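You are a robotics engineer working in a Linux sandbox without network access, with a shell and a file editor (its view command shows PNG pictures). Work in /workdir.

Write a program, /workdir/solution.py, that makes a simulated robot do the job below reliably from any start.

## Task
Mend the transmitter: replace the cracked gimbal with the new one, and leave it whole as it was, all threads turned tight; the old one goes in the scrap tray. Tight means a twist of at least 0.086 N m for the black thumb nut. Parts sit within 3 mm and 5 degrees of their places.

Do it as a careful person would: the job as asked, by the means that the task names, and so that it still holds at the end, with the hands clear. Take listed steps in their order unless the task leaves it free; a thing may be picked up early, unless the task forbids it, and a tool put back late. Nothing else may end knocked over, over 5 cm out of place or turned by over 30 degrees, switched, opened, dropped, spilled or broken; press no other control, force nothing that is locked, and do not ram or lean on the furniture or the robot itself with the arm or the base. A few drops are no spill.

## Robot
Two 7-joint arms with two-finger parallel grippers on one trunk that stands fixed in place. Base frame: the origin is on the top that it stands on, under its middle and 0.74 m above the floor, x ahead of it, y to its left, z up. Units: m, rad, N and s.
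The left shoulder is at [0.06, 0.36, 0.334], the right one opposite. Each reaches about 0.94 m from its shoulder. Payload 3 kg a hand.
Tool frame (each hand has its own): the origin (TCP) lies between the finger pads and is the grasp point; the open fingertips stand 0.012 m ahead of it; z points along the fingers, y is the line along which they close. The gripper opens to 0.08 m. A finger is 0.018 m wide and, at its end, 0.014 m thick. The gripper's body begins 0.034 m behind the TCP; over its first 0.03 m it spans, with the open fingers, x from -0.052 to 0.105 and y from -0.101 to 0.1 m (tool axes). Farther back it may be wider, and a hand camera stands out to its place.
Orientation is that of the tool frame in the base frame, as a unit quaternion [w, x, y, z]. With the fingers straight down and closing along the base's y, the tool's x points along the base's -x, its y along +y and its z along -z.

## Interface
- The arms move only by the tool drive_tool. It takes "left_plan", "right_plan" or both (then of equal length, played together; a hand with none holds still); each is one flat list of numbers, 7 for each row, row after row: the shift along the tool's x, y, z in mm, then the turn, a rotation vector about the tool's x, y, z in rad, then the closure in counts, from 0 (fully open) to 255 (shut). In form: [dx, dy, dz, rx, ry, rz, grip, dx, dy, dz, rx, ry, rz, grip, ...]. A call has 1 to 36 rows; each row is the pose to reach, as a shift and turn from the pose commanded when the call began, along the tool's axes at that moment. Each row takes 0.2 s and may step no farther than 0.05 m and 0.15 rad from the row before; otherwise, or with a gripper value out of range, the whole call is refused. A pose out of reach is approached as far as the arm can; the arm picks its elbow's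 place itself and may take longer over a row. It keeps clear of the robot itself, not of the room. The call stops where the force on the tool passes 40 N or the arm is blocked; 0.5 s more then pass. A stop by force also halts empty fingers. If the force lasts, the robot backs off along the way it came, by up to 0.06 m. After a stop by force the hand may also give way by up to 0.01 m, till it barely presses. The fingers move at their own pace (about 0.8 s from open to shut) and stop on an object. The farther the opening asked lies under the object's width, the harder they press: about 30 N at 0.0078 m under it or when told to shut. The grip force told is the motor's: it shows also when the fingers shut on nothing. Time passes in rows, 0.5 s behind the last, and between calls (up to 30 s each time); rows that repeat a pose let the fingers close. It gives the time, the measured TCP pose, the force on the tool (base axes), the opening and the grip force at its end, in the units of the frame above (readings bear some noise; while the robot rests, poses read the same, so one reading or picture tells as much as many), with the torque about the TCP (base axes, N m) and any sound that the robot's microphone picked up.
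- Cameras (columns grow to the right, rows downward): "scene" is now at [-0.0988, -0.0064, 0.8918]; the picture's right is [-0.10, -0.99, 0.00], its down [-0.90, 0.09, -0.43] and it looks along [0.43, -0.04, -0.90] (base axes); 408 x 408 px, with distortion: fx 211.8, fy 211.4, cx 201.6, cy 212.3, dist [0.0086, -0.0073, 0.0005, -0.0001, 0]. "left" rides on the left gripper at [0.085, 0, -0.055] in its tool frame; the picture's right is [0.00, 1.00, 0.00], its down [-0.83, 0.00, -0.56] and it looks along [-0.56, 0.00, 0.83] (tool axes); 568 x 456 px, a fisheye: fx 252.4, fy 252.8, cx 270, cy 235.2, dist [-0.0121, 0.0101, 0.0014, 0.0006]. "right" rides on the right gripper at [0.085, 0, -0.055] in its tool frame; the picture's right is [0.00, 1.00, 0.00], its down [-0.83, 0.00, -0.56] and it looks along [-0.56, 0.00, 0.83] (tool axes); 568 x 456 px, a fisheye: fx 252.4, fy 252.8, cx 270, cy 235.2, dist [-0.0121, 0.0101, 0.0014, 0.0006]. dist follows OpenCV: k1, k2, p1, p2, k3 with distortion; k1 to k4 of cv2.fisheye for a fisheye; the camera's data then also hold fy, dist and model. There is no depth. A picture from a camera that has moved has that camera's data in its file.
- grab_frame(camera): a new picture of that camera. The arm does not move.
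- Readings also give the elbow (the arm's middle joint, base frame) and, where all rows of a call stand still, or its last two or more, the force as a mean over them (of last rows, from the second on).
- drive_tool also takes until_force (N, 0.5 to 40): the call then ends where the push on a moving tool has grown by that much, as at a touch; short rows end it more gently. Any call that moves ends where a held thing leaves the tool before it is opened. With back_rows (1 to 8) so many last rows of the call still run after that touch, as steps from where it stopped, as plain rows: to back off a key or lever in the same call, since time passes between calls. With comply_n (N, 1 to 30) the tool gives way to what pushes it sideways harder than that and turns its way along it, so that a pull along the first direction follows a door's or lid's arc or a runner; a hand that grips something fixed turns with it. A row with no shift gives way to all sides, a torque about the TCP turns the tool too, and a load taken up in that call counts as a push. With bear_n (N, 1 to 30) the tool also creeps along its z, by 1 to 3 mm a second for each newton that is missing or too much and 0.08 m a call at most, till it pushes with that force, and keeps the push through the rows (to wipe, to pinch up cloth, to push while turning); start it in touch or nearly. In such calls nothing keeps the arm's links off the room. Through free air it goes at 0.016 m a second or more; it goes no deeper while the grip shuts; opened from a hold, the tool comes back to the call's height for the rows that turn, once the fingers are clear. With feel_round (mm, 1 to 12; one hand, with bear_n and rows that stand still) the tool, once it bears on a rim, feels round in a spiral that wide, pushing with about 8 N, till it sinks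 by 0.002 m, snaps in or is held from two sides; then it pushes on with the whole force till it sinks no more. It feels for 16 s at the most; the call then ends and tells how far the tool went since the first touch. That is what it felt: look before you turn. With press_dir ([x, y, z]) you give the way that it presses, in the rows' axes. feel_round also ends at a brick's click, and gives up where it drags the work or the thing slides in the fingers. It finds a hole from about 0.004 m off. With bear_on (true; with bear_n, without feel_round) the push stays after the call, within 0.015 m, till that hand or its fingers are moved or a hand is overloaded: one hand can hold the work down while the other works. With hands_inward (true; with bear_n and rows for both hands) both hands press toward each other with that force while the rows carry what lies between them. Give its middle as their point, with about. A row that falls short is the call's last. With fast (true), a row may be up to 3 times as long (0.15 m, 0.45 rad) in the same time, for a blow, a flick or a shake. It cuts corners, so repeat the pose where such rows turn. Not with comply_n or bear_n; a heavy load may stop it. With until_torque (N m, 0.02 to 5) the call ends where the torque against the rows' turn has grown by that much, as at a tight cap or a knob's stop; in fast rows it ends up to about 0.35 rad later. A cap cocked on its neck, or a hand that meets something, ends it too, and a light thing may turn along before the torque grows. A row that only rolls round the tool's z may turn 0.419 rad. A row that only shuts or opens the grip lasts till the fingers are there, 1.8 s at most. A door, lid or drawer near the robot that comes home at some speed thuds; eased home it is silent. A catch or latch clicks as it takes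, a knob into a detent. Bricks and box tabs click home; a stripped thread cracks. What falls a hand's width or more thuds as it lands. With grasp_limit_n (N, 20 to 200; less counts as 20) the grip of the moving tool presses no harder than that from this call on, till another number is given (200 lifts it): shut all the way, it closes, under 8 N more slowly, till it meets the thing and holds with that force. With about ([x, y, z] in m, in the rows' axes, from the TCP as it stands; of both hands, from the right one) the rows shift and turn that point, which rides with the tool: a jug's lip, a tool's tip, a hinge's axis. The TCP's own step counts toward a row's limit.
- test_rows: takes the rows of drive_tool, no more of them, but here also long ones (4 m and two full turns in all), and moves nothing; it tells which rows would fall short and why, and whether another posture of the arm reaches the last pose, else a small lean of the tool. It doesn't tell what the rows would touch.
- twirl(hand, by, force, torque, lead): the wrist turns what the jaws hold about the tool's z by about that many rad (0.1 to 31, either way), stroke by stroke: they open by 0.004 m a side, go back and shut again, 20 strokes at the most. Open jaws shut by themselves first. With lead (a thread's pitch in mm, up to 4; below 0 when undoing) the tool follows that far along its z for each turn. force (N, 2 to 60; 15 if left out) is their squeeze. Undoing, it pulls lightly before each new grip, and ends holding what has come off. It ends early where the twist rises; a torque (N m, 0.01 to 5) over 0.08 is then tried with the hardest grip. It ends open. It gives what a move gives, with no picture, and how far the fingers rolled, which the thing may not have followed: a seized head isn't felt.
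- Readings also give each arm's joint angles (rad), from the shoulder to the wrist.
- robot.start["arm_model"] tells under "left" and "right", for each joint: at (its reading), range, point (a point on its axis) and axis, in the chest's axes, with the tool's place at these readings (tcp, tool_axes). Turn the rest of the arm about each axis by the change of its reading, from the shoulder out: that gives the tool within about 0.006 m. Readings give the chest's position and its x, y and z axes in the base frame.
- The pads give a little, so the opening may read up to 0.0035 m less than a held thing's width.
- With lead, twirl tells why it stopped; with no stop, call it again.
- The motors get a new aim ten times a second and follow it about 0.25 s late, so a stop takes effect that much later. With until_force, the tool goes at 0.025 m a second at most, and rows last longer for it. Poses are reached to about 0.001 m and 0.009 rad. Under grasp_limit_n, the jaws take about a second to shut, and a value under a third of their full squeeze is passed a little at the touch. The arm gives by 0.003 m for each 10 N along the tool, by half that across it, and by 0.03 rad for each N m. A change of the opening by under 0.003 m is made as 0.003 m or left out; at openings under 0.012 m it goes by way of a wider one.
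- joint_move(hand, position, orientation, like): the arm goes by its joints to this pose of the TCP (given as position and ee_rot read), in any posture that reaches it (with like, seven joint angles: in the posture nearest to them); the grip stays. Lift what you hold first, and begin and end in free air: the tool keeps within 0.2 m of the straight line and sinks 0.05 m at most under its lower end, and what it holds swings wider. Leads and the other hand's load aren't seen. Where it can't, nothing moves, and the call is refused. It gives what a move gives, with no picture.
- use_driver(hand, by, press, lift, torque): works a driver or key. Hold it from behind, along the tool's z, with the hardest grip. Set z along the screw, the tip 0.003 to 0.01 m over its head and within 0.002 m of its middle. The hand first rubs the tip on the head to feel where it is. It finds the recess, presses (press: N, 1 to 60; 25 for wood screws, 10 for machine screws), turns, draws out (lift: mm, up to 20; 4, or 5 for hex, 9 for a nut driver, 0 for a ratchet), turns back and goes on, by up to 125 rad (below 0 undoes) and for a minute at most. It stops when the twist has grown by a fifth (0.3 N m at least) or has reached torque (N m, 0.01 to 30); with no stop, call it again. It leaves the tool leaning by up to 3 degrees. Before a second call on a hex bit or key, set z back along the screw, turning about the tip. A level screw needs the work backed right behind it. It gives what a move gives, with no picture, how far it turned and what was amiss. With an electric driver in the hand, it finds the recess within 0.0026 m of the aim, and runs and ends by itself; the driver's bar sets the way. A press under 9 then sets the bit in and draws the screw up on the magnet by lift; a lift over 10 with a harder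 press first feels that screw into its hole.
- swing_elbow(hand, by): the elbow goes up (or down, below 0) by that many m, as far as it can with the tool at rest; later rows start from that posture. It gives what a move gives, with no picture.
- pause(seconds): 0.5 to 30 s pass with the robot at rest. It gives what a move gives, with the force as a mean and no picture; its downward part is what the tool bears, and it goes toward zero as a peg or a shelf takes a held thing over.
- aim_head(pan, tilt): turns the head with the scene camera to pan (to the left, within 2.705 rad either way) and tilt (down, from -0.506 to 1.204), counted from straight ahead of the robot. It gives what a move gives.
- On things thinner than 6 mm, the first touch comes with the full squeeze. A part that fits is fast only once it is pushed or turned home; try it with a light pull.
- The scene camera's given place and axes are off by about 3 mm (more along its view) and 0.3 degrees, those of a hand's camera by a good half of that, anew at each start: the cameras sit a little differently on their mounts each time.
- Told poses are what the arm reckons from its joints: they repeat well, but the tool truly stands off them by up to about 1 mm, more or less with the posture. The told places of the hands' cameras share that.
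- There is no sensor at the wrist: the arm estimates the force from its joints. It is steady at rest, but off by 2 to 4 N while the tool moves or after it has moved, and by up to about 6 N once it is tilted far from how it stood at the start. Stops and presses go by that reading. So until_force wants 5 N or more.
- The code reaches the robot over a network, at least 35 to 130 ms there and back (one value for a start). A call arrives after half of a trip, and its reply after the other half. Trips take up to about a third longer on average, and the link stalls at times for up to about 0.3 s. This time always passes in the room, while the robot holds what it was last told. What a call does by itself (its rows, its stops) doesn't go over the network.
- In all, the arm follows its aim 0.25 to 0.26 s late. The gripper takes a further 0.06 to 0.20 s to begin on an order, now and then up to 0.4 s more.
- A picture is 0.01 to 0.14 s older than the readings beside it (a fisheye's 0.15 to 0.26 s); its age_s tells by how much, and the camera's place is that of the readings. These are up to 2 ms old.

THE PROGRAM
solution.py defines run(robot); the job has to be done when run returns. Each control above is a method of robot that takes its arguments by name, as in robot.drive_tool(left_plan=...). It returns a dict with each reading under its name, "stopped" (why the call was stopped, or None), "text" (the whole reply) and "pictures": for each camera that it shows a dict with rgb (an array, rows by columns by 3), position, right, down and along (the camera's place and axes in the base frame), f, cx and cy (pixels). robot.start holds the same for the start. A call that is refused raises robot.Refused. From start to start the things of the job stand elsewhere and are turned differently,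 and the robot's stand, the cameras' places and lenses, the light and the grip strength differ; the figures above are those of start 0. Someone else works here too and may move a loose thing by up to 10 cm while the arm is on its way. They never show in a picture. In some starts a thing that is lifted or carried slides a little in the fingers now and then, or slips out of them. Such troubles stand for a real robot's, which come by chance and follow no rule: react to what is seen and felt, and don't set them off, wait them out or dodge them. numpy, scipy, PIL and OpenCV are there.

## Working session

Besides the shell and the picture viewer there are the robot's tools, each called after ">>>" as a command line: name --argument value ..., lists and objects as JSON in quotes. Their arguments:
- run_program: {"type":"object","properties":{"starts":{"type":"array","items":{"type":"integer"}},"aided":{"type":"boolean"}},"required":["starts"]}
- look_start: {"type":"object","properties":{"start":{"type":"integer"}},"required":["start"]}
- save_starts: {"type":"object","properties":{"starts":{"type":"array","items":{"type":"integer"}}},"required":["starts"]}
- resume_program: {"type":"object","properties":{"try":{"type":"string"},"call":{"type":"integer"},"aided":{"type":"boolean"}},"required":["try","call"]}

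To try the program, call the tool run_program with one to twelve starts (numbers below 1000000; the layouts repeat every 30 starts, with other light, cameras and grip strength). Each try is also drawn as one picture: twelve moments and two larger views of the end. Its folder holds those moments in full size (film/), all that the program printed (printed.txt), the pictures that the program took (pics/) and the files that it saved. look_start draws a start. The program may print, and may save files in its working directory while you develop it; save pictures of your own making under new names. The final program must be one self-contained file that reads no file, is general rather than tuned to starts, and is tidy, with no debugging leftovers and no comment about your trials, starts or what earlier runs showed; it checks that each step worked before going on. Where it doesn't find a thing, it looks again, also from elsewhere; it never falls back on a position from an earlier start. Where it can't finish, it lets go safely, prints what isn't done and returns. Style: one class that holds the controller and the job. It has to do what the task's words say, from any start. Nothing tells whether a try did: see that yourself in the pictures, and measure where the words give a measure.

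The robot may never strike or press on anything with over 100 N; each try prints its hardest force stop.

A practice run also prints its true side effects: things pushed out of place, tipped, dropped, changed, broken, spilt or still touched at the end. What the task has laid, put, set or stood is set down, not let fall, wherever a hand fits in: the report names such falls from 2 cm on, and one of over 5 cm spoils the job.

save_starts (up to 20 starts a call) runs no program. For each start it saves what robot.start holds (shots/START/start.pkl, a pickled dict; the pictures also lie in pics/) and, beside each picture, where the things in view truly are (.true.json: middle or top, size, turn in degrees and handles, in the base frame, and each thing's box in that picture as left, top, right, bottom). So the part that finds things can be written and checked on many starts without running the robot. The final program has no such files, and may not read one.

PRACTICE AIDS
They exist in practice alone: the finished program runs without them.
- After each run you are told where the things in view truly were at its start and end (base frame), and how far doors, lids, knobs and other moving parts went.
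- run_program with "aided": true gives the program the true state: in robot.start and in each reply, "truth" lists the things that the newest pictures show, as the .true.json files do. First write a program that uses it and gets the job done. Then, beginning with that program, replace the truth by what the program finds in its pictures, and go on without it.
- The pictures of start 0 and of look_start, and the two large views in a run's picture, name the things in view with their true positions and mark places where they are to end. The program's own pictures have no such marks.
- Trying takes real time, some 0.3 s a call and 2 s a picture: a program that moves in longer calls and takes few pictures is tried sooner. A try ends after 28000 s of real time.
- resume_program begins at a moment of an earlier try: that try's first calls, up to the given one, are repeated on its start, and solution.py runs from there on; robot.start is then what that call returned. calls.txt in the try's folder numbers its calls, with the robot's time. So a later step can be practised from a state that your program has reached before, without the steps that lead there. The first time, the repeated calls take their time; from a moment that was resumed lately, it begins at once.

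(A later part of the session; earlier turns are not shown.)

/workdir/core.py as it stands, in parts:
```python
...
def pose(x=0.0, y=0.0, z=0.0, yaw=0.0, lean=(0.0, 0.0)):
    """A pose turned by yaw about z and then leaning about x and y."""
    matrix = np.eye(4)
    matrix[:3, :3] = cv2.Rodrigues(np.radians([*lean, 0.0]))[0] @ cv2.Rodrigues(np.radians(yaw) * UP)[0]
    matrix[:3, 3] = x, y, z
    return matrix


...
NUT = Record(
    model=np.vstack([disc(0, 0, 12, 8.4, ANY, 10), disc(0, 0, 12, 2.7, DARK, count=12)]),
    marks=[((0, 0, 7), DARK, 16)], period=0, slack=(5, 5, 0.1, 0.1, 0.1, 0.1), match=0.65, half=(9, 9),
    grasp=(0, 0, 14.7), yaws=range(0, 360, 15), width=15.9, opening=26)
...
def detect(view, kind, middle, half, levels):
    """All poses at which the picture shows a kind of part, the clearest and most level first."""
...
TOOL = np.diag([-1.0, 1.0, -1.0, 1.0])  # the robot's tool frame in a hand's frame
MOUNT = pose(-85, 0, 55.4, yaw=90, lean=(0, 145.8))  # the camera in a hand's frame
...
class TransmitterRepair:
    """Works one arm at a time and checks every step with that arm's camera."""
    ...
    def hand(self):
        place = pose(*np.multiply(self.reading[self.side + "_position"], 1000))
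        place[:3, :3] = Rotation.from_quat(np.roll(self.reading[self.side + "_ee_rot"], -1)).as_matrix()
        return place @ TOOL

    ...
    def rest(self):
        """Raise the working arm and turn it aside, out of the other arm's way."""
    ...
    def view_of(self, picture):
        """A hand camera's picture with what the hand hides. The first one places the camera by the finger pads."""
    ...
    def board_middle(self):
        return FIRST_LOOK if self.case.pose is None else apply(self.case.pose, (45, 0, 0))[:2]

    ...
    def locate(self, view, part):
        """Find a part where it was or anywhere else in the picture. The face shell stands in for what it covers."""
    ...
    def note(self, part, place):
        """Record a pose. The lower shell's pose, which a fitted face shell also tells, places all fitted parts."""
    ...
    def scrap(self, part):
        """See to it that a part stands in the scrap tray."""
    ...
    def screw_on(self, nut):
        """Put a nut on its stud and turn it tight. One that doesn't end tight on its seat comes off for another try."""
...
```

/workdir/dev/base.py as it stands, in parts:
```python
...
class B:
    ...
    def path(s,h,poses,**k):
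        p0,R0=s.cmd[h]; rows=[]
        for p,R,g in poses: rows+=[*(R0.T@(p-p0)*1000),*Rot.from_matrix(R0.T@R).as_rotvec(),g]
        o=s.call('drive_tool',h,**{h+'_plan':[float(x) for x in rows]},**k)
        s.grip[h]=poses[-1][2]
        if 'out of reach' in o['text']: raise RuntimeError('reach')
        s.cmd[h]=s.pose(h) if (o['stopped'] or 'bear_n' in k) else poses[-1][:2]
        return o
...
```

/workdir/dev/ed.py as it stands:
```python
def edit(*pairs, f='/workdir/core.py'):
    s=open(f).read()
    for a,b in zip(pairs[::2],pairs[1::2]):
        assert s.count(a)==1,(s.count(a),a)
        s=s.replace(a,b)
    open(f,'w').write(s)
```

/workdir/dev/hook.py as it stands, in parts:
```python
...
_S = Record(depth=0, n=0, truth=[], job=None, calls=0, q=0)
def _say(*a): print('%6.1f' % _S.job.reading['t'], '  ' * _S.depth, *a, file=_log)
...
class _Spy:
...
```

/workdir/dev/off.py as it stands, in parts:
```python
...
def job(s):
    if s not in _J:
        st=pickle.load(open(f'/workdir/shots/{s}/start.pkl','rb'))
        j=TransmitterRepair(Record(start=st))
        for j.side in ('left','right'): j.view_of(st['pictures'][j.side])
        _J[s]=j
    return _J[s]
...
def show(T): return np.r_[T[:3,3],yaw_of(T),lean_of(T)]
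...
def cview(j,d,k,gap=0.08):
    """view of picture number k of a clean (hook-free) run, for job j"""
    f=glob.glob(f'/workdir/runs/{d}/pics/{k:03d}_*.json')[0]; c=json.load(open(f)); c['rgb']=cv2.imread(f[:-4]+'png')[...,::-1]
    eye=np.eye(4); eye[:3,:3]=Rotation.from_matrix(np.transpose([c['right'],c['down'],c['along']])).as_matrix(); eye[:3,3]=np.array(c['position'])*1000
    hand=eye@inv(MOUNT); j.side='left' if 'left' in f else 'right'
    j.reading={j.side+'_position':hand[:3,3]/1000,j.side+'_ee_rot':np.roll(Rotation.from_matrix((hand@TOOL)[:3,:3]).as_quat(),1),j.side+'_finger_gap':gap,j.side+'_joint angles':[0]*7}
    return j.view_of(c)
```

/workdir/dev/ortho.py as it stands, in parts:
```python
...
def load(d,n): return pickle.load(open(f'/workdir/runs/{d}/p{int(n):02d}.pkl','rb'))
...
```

```bash
cd /workdir/dev && python - <<'EOF'
from ed import edit
edit('''        for place in detect(view, part.kind, self.board_middle() - (70, 0), (215, 360), levels):
''','''        half = (215, 310 if part.kind is NUT else 360)
        for place in detect(view, part.kind, self.board_middle() - (70, 0), half, levels):
''')
EOF
cat > t40.py <<'EOF'
# first survey picture of every clean run: shell, tray and new gimbal from scratch
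from off import *
import os,sys
cv2.setNumThreads(1)
for d in sys.argv[1:]:
    d=os.path.basename(d); j=TransmitterRepair(Record(start=None)); t=time.time()
    c=json.load(open(f'../runs/{d}/pics/000_right.json')); c['rgb']=cv2.imread(f'../runs/{d}/pics/000_right.png')[...,::-1]
    eye=np.eye(4); eye[:3,:3]=Rotation.from_matrix(np.transpose([c['right'],c['down'],c['along']])).as_matrix(); eye[:3,3]=np.array(c['position'])*1000; hand=eye@inv(MOUNT)
    j.reading={'right_position':hand[:3,3]/1000,'right_ee_rot':np.roll(Rotation.from_matrix((hand@TOOL)[:3,:3]).as_quat(),1),'right_finger_gap':0.08}; j.view_of(c)
    k=int(sorted(glob.glob(f'../runs/{d}/pics/*right.json'))[1].split('/')[-1][:3]); v=cview(j,d,k); r=[j.locate(v,j.case)]
    k=int(sorted(glob.glob(f'../runs/{d}/pics/*right.json'))[2].split('/')[-1][:3]); v=cview(j,d,k); r+=[j.locate(v,j.tray),j.locate(v,j.new)]
    print(d,int(d.split('start')[1])%30,*[show(p.pose) if ok else 'MISSING' for p,ok in zip((j.case,j.tray,j.new),r)],'%.1fs'%(time.time()-t))
EOF
export OMP_NUM_THREADS=1 OPENBLAS_NUM_THREADS=1; (python t40.py ../runs/020_* ../runs/021_start15* > /tmp/a.txt 2>&1 &  python t40.py ../runs/021_start1[67]* ../runs/022_* > /tmp/b.txt 2>&1; wait); cat /tmp/a.txt /tmp/b.txt | tr -s ' ' | sort -k2 -n | cut -c1-160
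cd .. && cat > dev/res200.py <<'EOF'

def run(robot):
    j = _S.job = TransmitterRepair(_Spy(robot))
    try:
        j.side = 'right'; j.new.seat = j.old.seat; z = 10.4; j.new.fitted = True
        for p, T in ((j.nuts[1], pose(397, -11, z)), (j.old, pose(337, -161, z + 4)), (j.tray, pose(336, -160, z))):
            p.fitted = False; p.pose = T
        j.note(j.case, pose(270, 80, z))
        j.screw_on(j.nuts[1]); j.scrap(j.old); j.rest()
    except Exception: _say(_tb.format_exc()); print(_tb.format_exc()[-400:])
    print('t', _S.job.reading['t'], 'pics', _S.n, 'calls', _S.calls)
EOF
cat core.py dev/hook.py dev/res200.py > solution.py
```

```text
021_start150 0 [220.2 30.8 10.9 0.1 0. 0. ] [ 285.2 -207.7 10.8 -0.3 0.1 0. ] [ 177.8 -129.1 7.9 -0. -0. 0.1] 4.7s
021_start151 1 [219.1 28.9 10.7 -0. 0. 0. ] [ 284.6 -210. 10.7 -0.2 -0.1 0. ] [ 153.8 -189.5 7.8 -43. -0.1 0.2] 4.9s
020_start123 3 [267.5 129.5 10.7 -0.3 0. 0. ] [ 333.3 -108.9 10.6 0.5 0.1 0. ] [186.9 -69.2 10.2 -36.9 0. -17.3] 4.1s
020_start124 4 [270. 28.8 9.4 0. 0. 0. ] [ 335.2 -209.9 9.4 -0.2 -0. 0. ] [ 197. -135.5 11.1 -127.1 0.1 0.1] 4.6s
021_start154 4 [271.3 28.1 10.2 -0.1 0. 0. ] [ 337. -211.3 10.2 -0.1 -0.1 0. ] [ 197.9 -137.9 9.3 -127.8 -0.2 0. ] 4.6s
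021_start155 5 [269.8 -21.8 10.2 -0. 0. 0. ] [ 335.1 -260.8 10.1 -0. 0.1 0. ] [ 180.9 -226.8 3.4 109.3 0.7 -14.8] 4.1s
022_start185 5 [270.2 -22.3 9.1 -0.2 0. 0. ] [ 335.6 -262.1 9.1 -0.1 -0.1 0. ] [ 181. -226.2 4.1 109.1 -0.1 -14.8] 5.3s
022_start215 5 [267.8 -20. 8.7 -0.1 0. 0. ] [ 333.2 -259.6 8.7 -0. -0.1 0. ] [ 179.5 -223.3 6. 109.5 -0.3 -14.6] 5.8s
022_start245 5 [272. -22.8 9.7 0. 0. 0. ] [ 338.2 -262.4 9.7 -0. -0.1 0. ] [ 183.8 -227. 4.8 109. -0.1 -15.1] 5.5s
021_start156 6 [219.3 28.8 10.7 -0. 0. 0. ] [ 285.3 -209.3 10.6 0. 0.1 0. ] [ 182. 177.8 10.6 -141.8 -0.4 -0.3] 4.4s
022_start186 6 [219.7 29.8 11. 0.2 0. 0. ] [ 285.7 -209. 10.9 0.1 0.1 0. ] [ 180.6 180.3 6.8 -141.3 -0.8 -0.1] 6.1s
021_start157 7 [269.6 -19.9 9.5 -0.3 0. 0. ] [ 334.1 -259.4 9.4 -0.7 0. 0. ] [ 187.7 -199.6 4.9 -100.7 0.3 -20. ] 5.9s
022_start187 7 [268.3 -19.2 9.5 0.1 0. 0. ] [ 333.9 -258.1 9.5 -0.1 -0.1 0. ] [ 187.2 -199.9 5.4 -99.4 -0.2 -19.7] 6.7s
022_start217 7 [271.8 -19.6 9.3 0.2 0. 0. ] [ 337.7 -258.8 9.4 -0.3 -0.1 0. ] [ 190.6 -199.9 5.3 -99.6 -0.2 -19.9] 5.4s
020_start128 8 [271.1 81.3 8.8 0. 0. 0. ] [ 337.2 -158.7 8.9 -0.1 -0.1 0. ] [ 217.3 -178.7 6.9 115. -0. -1. ] 3.5s
022_start188 8 [271.4 79. 10.7 0.2 0. 0. ] [ 337.9 -158.9 10.6 -0. 0.1 0. ] [ 218.6 -180.1 7.9 115.1 0.1 -0.2] 6.3s
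021_start159 9 [267.8 30.7 10. -0.1 0. 0. ] [ 333.6 -208.5 10. -0.1 0. 0. ] [ 181. -185.2 5.8 -142.4 0.7 -13.5] 7.2s
021_start160 10 [268.9 127.8 11.2 0.2 0. 0. ] [ 335.3 -109.6 11.1 -0.3 0.1 0. ] [179.9 -71.9 6.1 7. 0.4 -15.6] 6.9s
020_start101 11 [269.3 79.8 9.8 0. 0. 0. ] [ 334.1 -158.9 9.8 -0.1 0. 0. ] [ 207.1 -108.2 10.9 86.4 -0.6 -0.2] 7.5s
020_start102 12 [271.1 80.2 9.9 0.3 0. 0. ] [ 338. -158.7 9.9 0.2 -0.1 0. ] [ 239.1 -122.6 8.1 -44. 0.1 -0.1] 6.7s
021_start163 13 [217.6 128.2 11.3 0.2 0. 0. ] [ 283.8 -109.3 11.2 -0. 0.1 0. ] [153.6 -40.9 8.7 -12.1 -0.2 0. ] 6.5s
022_start193 13 [219.9 127.7 11.1 0.3 0. 0. ] [ 286.7 -110.4 11.1 -0.1 0. 0. ] [155.4 -42.5 6.5 -12.1 -0.2 -0.3] 6.4s
020_start104 14 [269.7 79.2 9.9 -0.3 0. 0. ] [ 334.5 -160.4 10. -0.2 -0.1 0. ] [ 229.4 -118.8 8.3 -169.1 -0.4 0.2] 5.1s
022_start194 14 [268. 81. 11. 0.2 0. 0. ] [ 334.3 -157.1 10.9 -0.1 0.1 0. ] [ 229.9 -117.8 7.1 -168.4 -0.1 0.1] 6.3s
020_start106 16 [269.3 127.8 10.1 -0. 0. 0. ] [ 334.1 -111.4 10.1 -0.3 -0.1 0. ] [218.7 -60.5 13.6 48.3 -0.5 -0.4] 5.1s
020_start107 17 [271.9 78.9 10.2 0. 0. 0. ] [ 337.2 -159.9 10.2 -0.2 0. 0. ] [213.8 -93.2 6.7 111.1 0.2 -0.6] 4.0s
020_start108 18 [269.9 81.4 10.6 0.1 0. 0. ] [ 335.1 -157.3 10.5 -0.2 0.1 0. ] [ 200.5 -142.4 9.2 -179.6 -0.2 0.2] 4.7s
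021_start169 19 [218.3 28.4 10.2 0.2 0. 0. ] [ 284.7 -210.2 10.1 -0. -0. 0. ] [ 149.5 -196. 6. 35.9 0.7 -0.1] 6.9s
022_start199 19 [220.6 29.6 11.4 -0.2 0. 0. ] [ 285.5 -209.3 11.3 -0.2 0. 0. ] [ 150.8 -193.4 8.5 35.8 0.2 -0.2] 5.6s
022_start200 20 [270.5 78.8 10.2 0.1 0. 0. ] [ 336.4 -160.2 10.1 0.3 0. 0. ] [ 223.8 -135.7 9.3 -75. -0.3 0.2] 7.0s
020_start112 22 [270. 81.8 11.7 0.1 0. 0. ] [ 336.7 -156.1 11.5 0.6 0.1 0. ] [ 182.4 -102. 1.8 -131.9 0.4 -13.3] 5.5s
020_start114 24 [271.6 30.6 10.4 -0.1 0. 0. ] [ 336.9 -208.6 10.3 -0.1 0. 0. ] [ 218. -185.3 6.5 -126.4 0.3 -0.2] 4.2s
021_start177 27 [266.8 82.1 10.7 -0.2 0. 0. ] [ 332.1 -156.2 10.6 0.5 0.1 0. ] [ 210.7 -160.8 3.1 21.3 1.2 -0.7] 5.3s
020_start118 28 [272.4 178.3 8.6 -0.1 0. 0. ] [338.6 -63.8 8.6 0.2 -0.1 0. ] [225.1 -39.1 8.2 -37.6 -0.3 -0.2] 5.1s
022_start208 28 [271.3 181.5 9.4 -0.2 0. 0. ] [335.4 -59. 9.3 -0.3 -0. 0. ] [223.5 -32. 12.9 -37.7 -0.5 -0.5] 4.7s
021_start179 29 [272.6 181.8 8.3 0.1 0. 0. ] [338. -60.2 8.3 -0.2 -0.1 0. ] [208.5 -76.9 5.5 83.7 -0.3 -0.3] 6.1s
```

>>> resume_program --try "022_start200" --call 356

```text
start 200: the program ran to its end; ended at 750 s after 51 calls; force stops 0; side effects: none; picture: runs/024_start200/film.png
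truly, at the start (base frame, m): new gimbal middle [0.224, -0.133, 0.042], turned -165.0 degrees; right gimbal middle [0.278, 0.034, 0.048], turned -90.0 degrees; white face shell middle [0.27, 0.08, 0.05], turned -90.0 degrees; cracked gimbal middle [0.278, 0.126, 0.048], turned -90.0 degrees; scrap tray top [0.336, -0.16, 0.014], turned 90.0 degrees; transmitter leaflet middle [0.578, 0.002, 0.133], turned -92.0 degrees; orange fuse middle [0.397, 0.495, 0.02], turned -90.0 degrees; blue pack lid middle [0.327, 0.485, 0.017], turned -90.0 degrees; scrap tray middle [0.336, -0.16, 0.024], turned -90.0 degrees; battery pack leaflet middle [0.554, 0.67, 0.133], turned -90.0 degrees; green repair board middle [0.315, 0.08, 0.01], turned -90.0 degrees; gold thumb nut middle [0.392, 0.608, 0.006], turned -90.0 degrees
truly, at the end (base frame, m): new gimbal middle [0.277, 0.125, 0.048], turned -90.0 degrees; right gimbal middle [0.276, 0.034, 0.048], turned -90.0 degrees; white face shell middle [0.268, 0.08, 0.05], turned -90.0 degrees; cracked gimbal middle [0.337, -0.161, 0.046], turned -89.0 degrees; scrap tray top [0.336, -0.16, 0.014], turned 90.0 degrees; battery pack leaflet middle [0.554, 0.67, 0.133], turned -90.0 degrees; orange fuse middle [0.397, 0.495, 0.02], turned -90.0 degrees; gold thumb nut middle [0.392, 0.608, 0.006], turned -90.0 degrees; blue pack lid middle [0.327, 0.485, 0.017], turned -90.0 degrees; gold thumb nut middle [0.342, 0.608, 0.006], turned -90.0 degrees; copper bus plate middle [0.36, 0.677, 0.006], turned -90.0 degrees; cell holder middle [0.26, 0.67, 0.055], turned -90.0 degrees; grey cell spacer middle [0.24, 0.485, 0.01], turned -90.0 degrees; copper bus plate middle [0.36, 0.753, 0.006], turned -90.0 degrees; orange t-shirt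 middle [0.183, -0.672, 0.04], its own corners (two of the hem, then the upper outer ends) [[0.193, -0.555, 0.002], [0.202, -0.683, 0.002], [0.079, -0.571, 0.002], [0.254, -0.599, 0.001]], the middle of its top edge [0.159, -0.806, 0.005], 13% lying open; lithium cell middle [0.379, 0.837, 0.039], turned 90.0 degrees
t 750.3 pics 7 calls 51
```

```bash
cd /workdir && grep -v " move \|> locate\|< locate" runs/024_start200/log.txt | cut -c1-170 | head -70
```

```text
 614.2  > screw_on left thumb nut
 614.2    > survey lower shell left thumb nut
 617.1      PIC 1 #3
 617.1        track face shell True q 1.00 [266.6  79.2  35.2   0.1  -0.1   0.1] 
 617.1        track left thumb nut False q 0.01 [397.  -11.   10.4   0.    0.    0. ] 
 617.1    < survey None
 617.1    > fetch left thumb nut [222.4 145.   53.2   0.1   0.    0. ]
 617.1      > use_arm right
 617.1      < use_arm None
 617.1      > choose_grip left thumb nut [404.9  43.8  11.2  -0.    0.   -0. ] [222.4 145.   53.2   0.1   0.    0. ]
 617.1      < choose_grip [ 0.   0.  14.7  0.   0.   0. ]
 617.1      > take left thumb nut [ 0.   0.  14.7  0.   0.   0. ]
 621.7        PIC 2 #7
 621.7        track left thumb nut True q 1.00 [406.3  44.4  11.2  15.   -0.    0. ] 
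 626.8        PIC 3 #10
 626.8        track left thumb nut True q 1.00 [406.   44.3  11.2  15.   -0.    0. ] 
 630.4           drive_tool {} [] [405.7  44.   25.9] gap 0.0155 30.9 F [-1.2, 0.2, 0.2] q [ 0.3  0.6  0.5  2.2 -0.7  0.5  1.1] #14
 631.5        > lift left thumb nut [ 0.   0.  14.7  0.   0.   0. ]
 632.9        < lift True
 632.9      < take True
 632.9    < fetch True
 632.9    > stroke_at [222.4 145.   53.2   0.1   0.    0. ]
 632.9    < stroke_at (-7.8 172.2)
 632.9    > insert fn face shell
 632.9      > lower fn face shell
 632.9        > carry [222.4 145.   58.2   0.    0.    0. ]
 637.5        < carry True
 638.7        PIC 4 #19
 638.7        hold left thumb nut True q 0.74 [  0.    0.  -14.1  -0.   -0.    0.1] [222.1 144.7  75.9   0.3   0.2   0.2] 
 638.7        track face shell True q 0.89 [267.3  79.7  34.3   0.   -0.1   0.2] 
 642.1           drive_tool {} ["stopped in row 4 (right hand): the force on the tool changed by as much as was asked; the commanded pose now lies on the row's line, as f
 643.5      < lower True
 643.5         drive_tool {'bear_n': 6} [] [223.2 145.7  72.5] gap 0.0155 31.4 F [1.1, -2.0, 6.0] q [ 0.6  0.5  0.6  2.2 -0.6  0.5  1.7] #23
 646.8      PIC 5 #25
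 646.8      hold left thumb nut True q 0.85 [  0.    0.  -14.3  -0.   -0.    0.1] [223.3 145.7  58.2  -0.2   0.1  -0.2] 
 646.8    < insert True
 646.8       drive_tool {} [] [223.2 145.7  72.4] gap 0.0254 0.0 F [1.6, 0.1, 0.9] q [ 0.6  0.5  0.6  2.2 -0.6  0.5  1.7] #26
 648.4    > spin left thumb nut -2070 (-7.8 172.2)
 653.8         drive_tool {} [] [222.8 145.4  71.2] gap 0.0258 0.2 F [-0.7, 0.2, -0.4] q [ 0.2  0.8  1.   2.2 -1.1  0.8 -1.1] #28
 659.3         drive_tool {} [] [223.3 145.4  70.7] gap 0.0256 0.0 F [0.2, 0.1, 0.7] q [ 0.2  0.8  1.   2.2 -1.1  0.8 -1.1] #29
 664.7         drive_tool {} [] [223.  145.7  71.1] gap 0.0256 0.0 F [-1.2, 0.3, -0.9] q [ 0.2  0.8  1.   2.2 -1.1  0.8 -1. ] #30
 670.1         drive_tool {} [] [222.6 145.8  70.2] gap 0.0256 0.0 F [-0.1, 0.5, -0.2] q [ 0.2  0.8  1.1  2.2 -1.1  0.8 -1. ] #31
 675.8         drive_tool {} [] [223.7 145.5  69.6] gap 0.0256 0.1 F [-1.3, -0.2, 0.0] q [ 0.2  0.8  1.   2.2 -1.1  0.8 -1. ] #32
 681.2         drive_tool {} [] [223.2 145.7  69.4] gap 0.0256 0.0 F [-0.1, -0.3, 0.4] q [ 0.2  0.8  1.1  2.2 -1.1  0.8 -1. ] #33
 686.6         drive_tool {} [] [223.3 145.3  69.3] gap 0.0256 0.0 F [-1.5, 0.8, 0.1] q [ 0.2  0.8  1.   2.2 -1.1  0.8 -1. ] #34
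 692.3         drive_tool {} [] [223.5 146.1  68.5] gap 0.0256 0.1 F [0.3, 0.5, 0.2] q [ 0.2  0.8  1.   2.2 -1.1  0.8 -1. ] #35
 697.7         drive_tool {} [] [223.1 145.6  68.1] gap 0.0256 0.1 F [1.7, 1.3, 0.1] q [ 0.2  0.8  1.   2.2 -1.1  0.8 -1. ] #36
 703.1         drive_tool {} [] [222.8 145.5  67.9] gap 0.0256 0.1 F [-0.7, 0.4, 0.2] q [ 0.2  0.9  1.1  2.2 -1.1  0.8 -1. ] #37
 708.7         drive_tool {} [] [223.  145.8  67.9] gap 0.0256 0.0 F [-1.0, 0.2, -0.2] q [ 0.2  0.9  1.1  2.2 -1.1  0.8 -1. ] #38
 714.1         drive_tool {} [] [223.9 145.4  67.1] gap 0.0256 0.0 F [0.3, -0.1, 0.7] q [ 0.2  0.9  1.1  2.2 -1.1  0.8 -1. ] #39
 718.1    < spin None
 718.1       twirl {'by': 12} ['fingers rolled: 1.763', 'strokes: 3', 'stopped: the twist at the wrist rose to the torque asked for'] [224.2 145.5  66.2] gap 0.0256 0.0 F
 733.2    > let_go left thumb nut
 733.2         drive_tool {} [] [224.2 145.5  66.1] gap 0.0307 0.0 F [-0.3, 0.7, 0.2] q [ 0.3  0.7  0.9  2.2 -0.9  0.7  0. ] #41
 736.0    < let_go False
 736.0    > lies_at left thumb nut [223.2 145.6  52.3   0.    0.    0. ] 2.5
 737.1      PIC 6 #44
 737.1      track left thumb nut True q 0.89 [224.7 145.2  52.3   0.   -0.    0. ] 
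 737.1    < lies_at True
 737.1  < screw_on None
 737.1  > scrap cracked gimbal
 737.1    > survey lower shell scrap tray cracked gimbal
 741.1      > swing [312.3  79.7 280.    0.    0.    0. ] 50
 741.1           joint_move {} [] [312.3  79.4 280. ] gap 0.0796 0.0 F [-0.2, 0.7, 1.4] q [ 0.7 -0.1  0.4  2.3  0.   0.9  1. ] #46
 743.3      < swing None
 744.4      PIC 7 #48
 744.4        track face shell True q 0.95 [266.8  79.7  34.7   0.   -0.3   0.1] 
 744.4        track scrap tray True q 0.79 [ 334.4 -159.3   10.4   -0.2   -0.     0. ] 
 744.4        track cracked gimbal True q 0.72 [ 336.  -163.6   13.3   -0.2   -0.6    0.2] 
 744.4    < survey None
```

```bash
cd /workdir && cp core.py solution.py && cp core.py dev/core_025.py && python -m pyflakes solution.py 2>/dev/null; python -c "import solution" && awk 'length>120' solution.py
```

```text
(no output)
```

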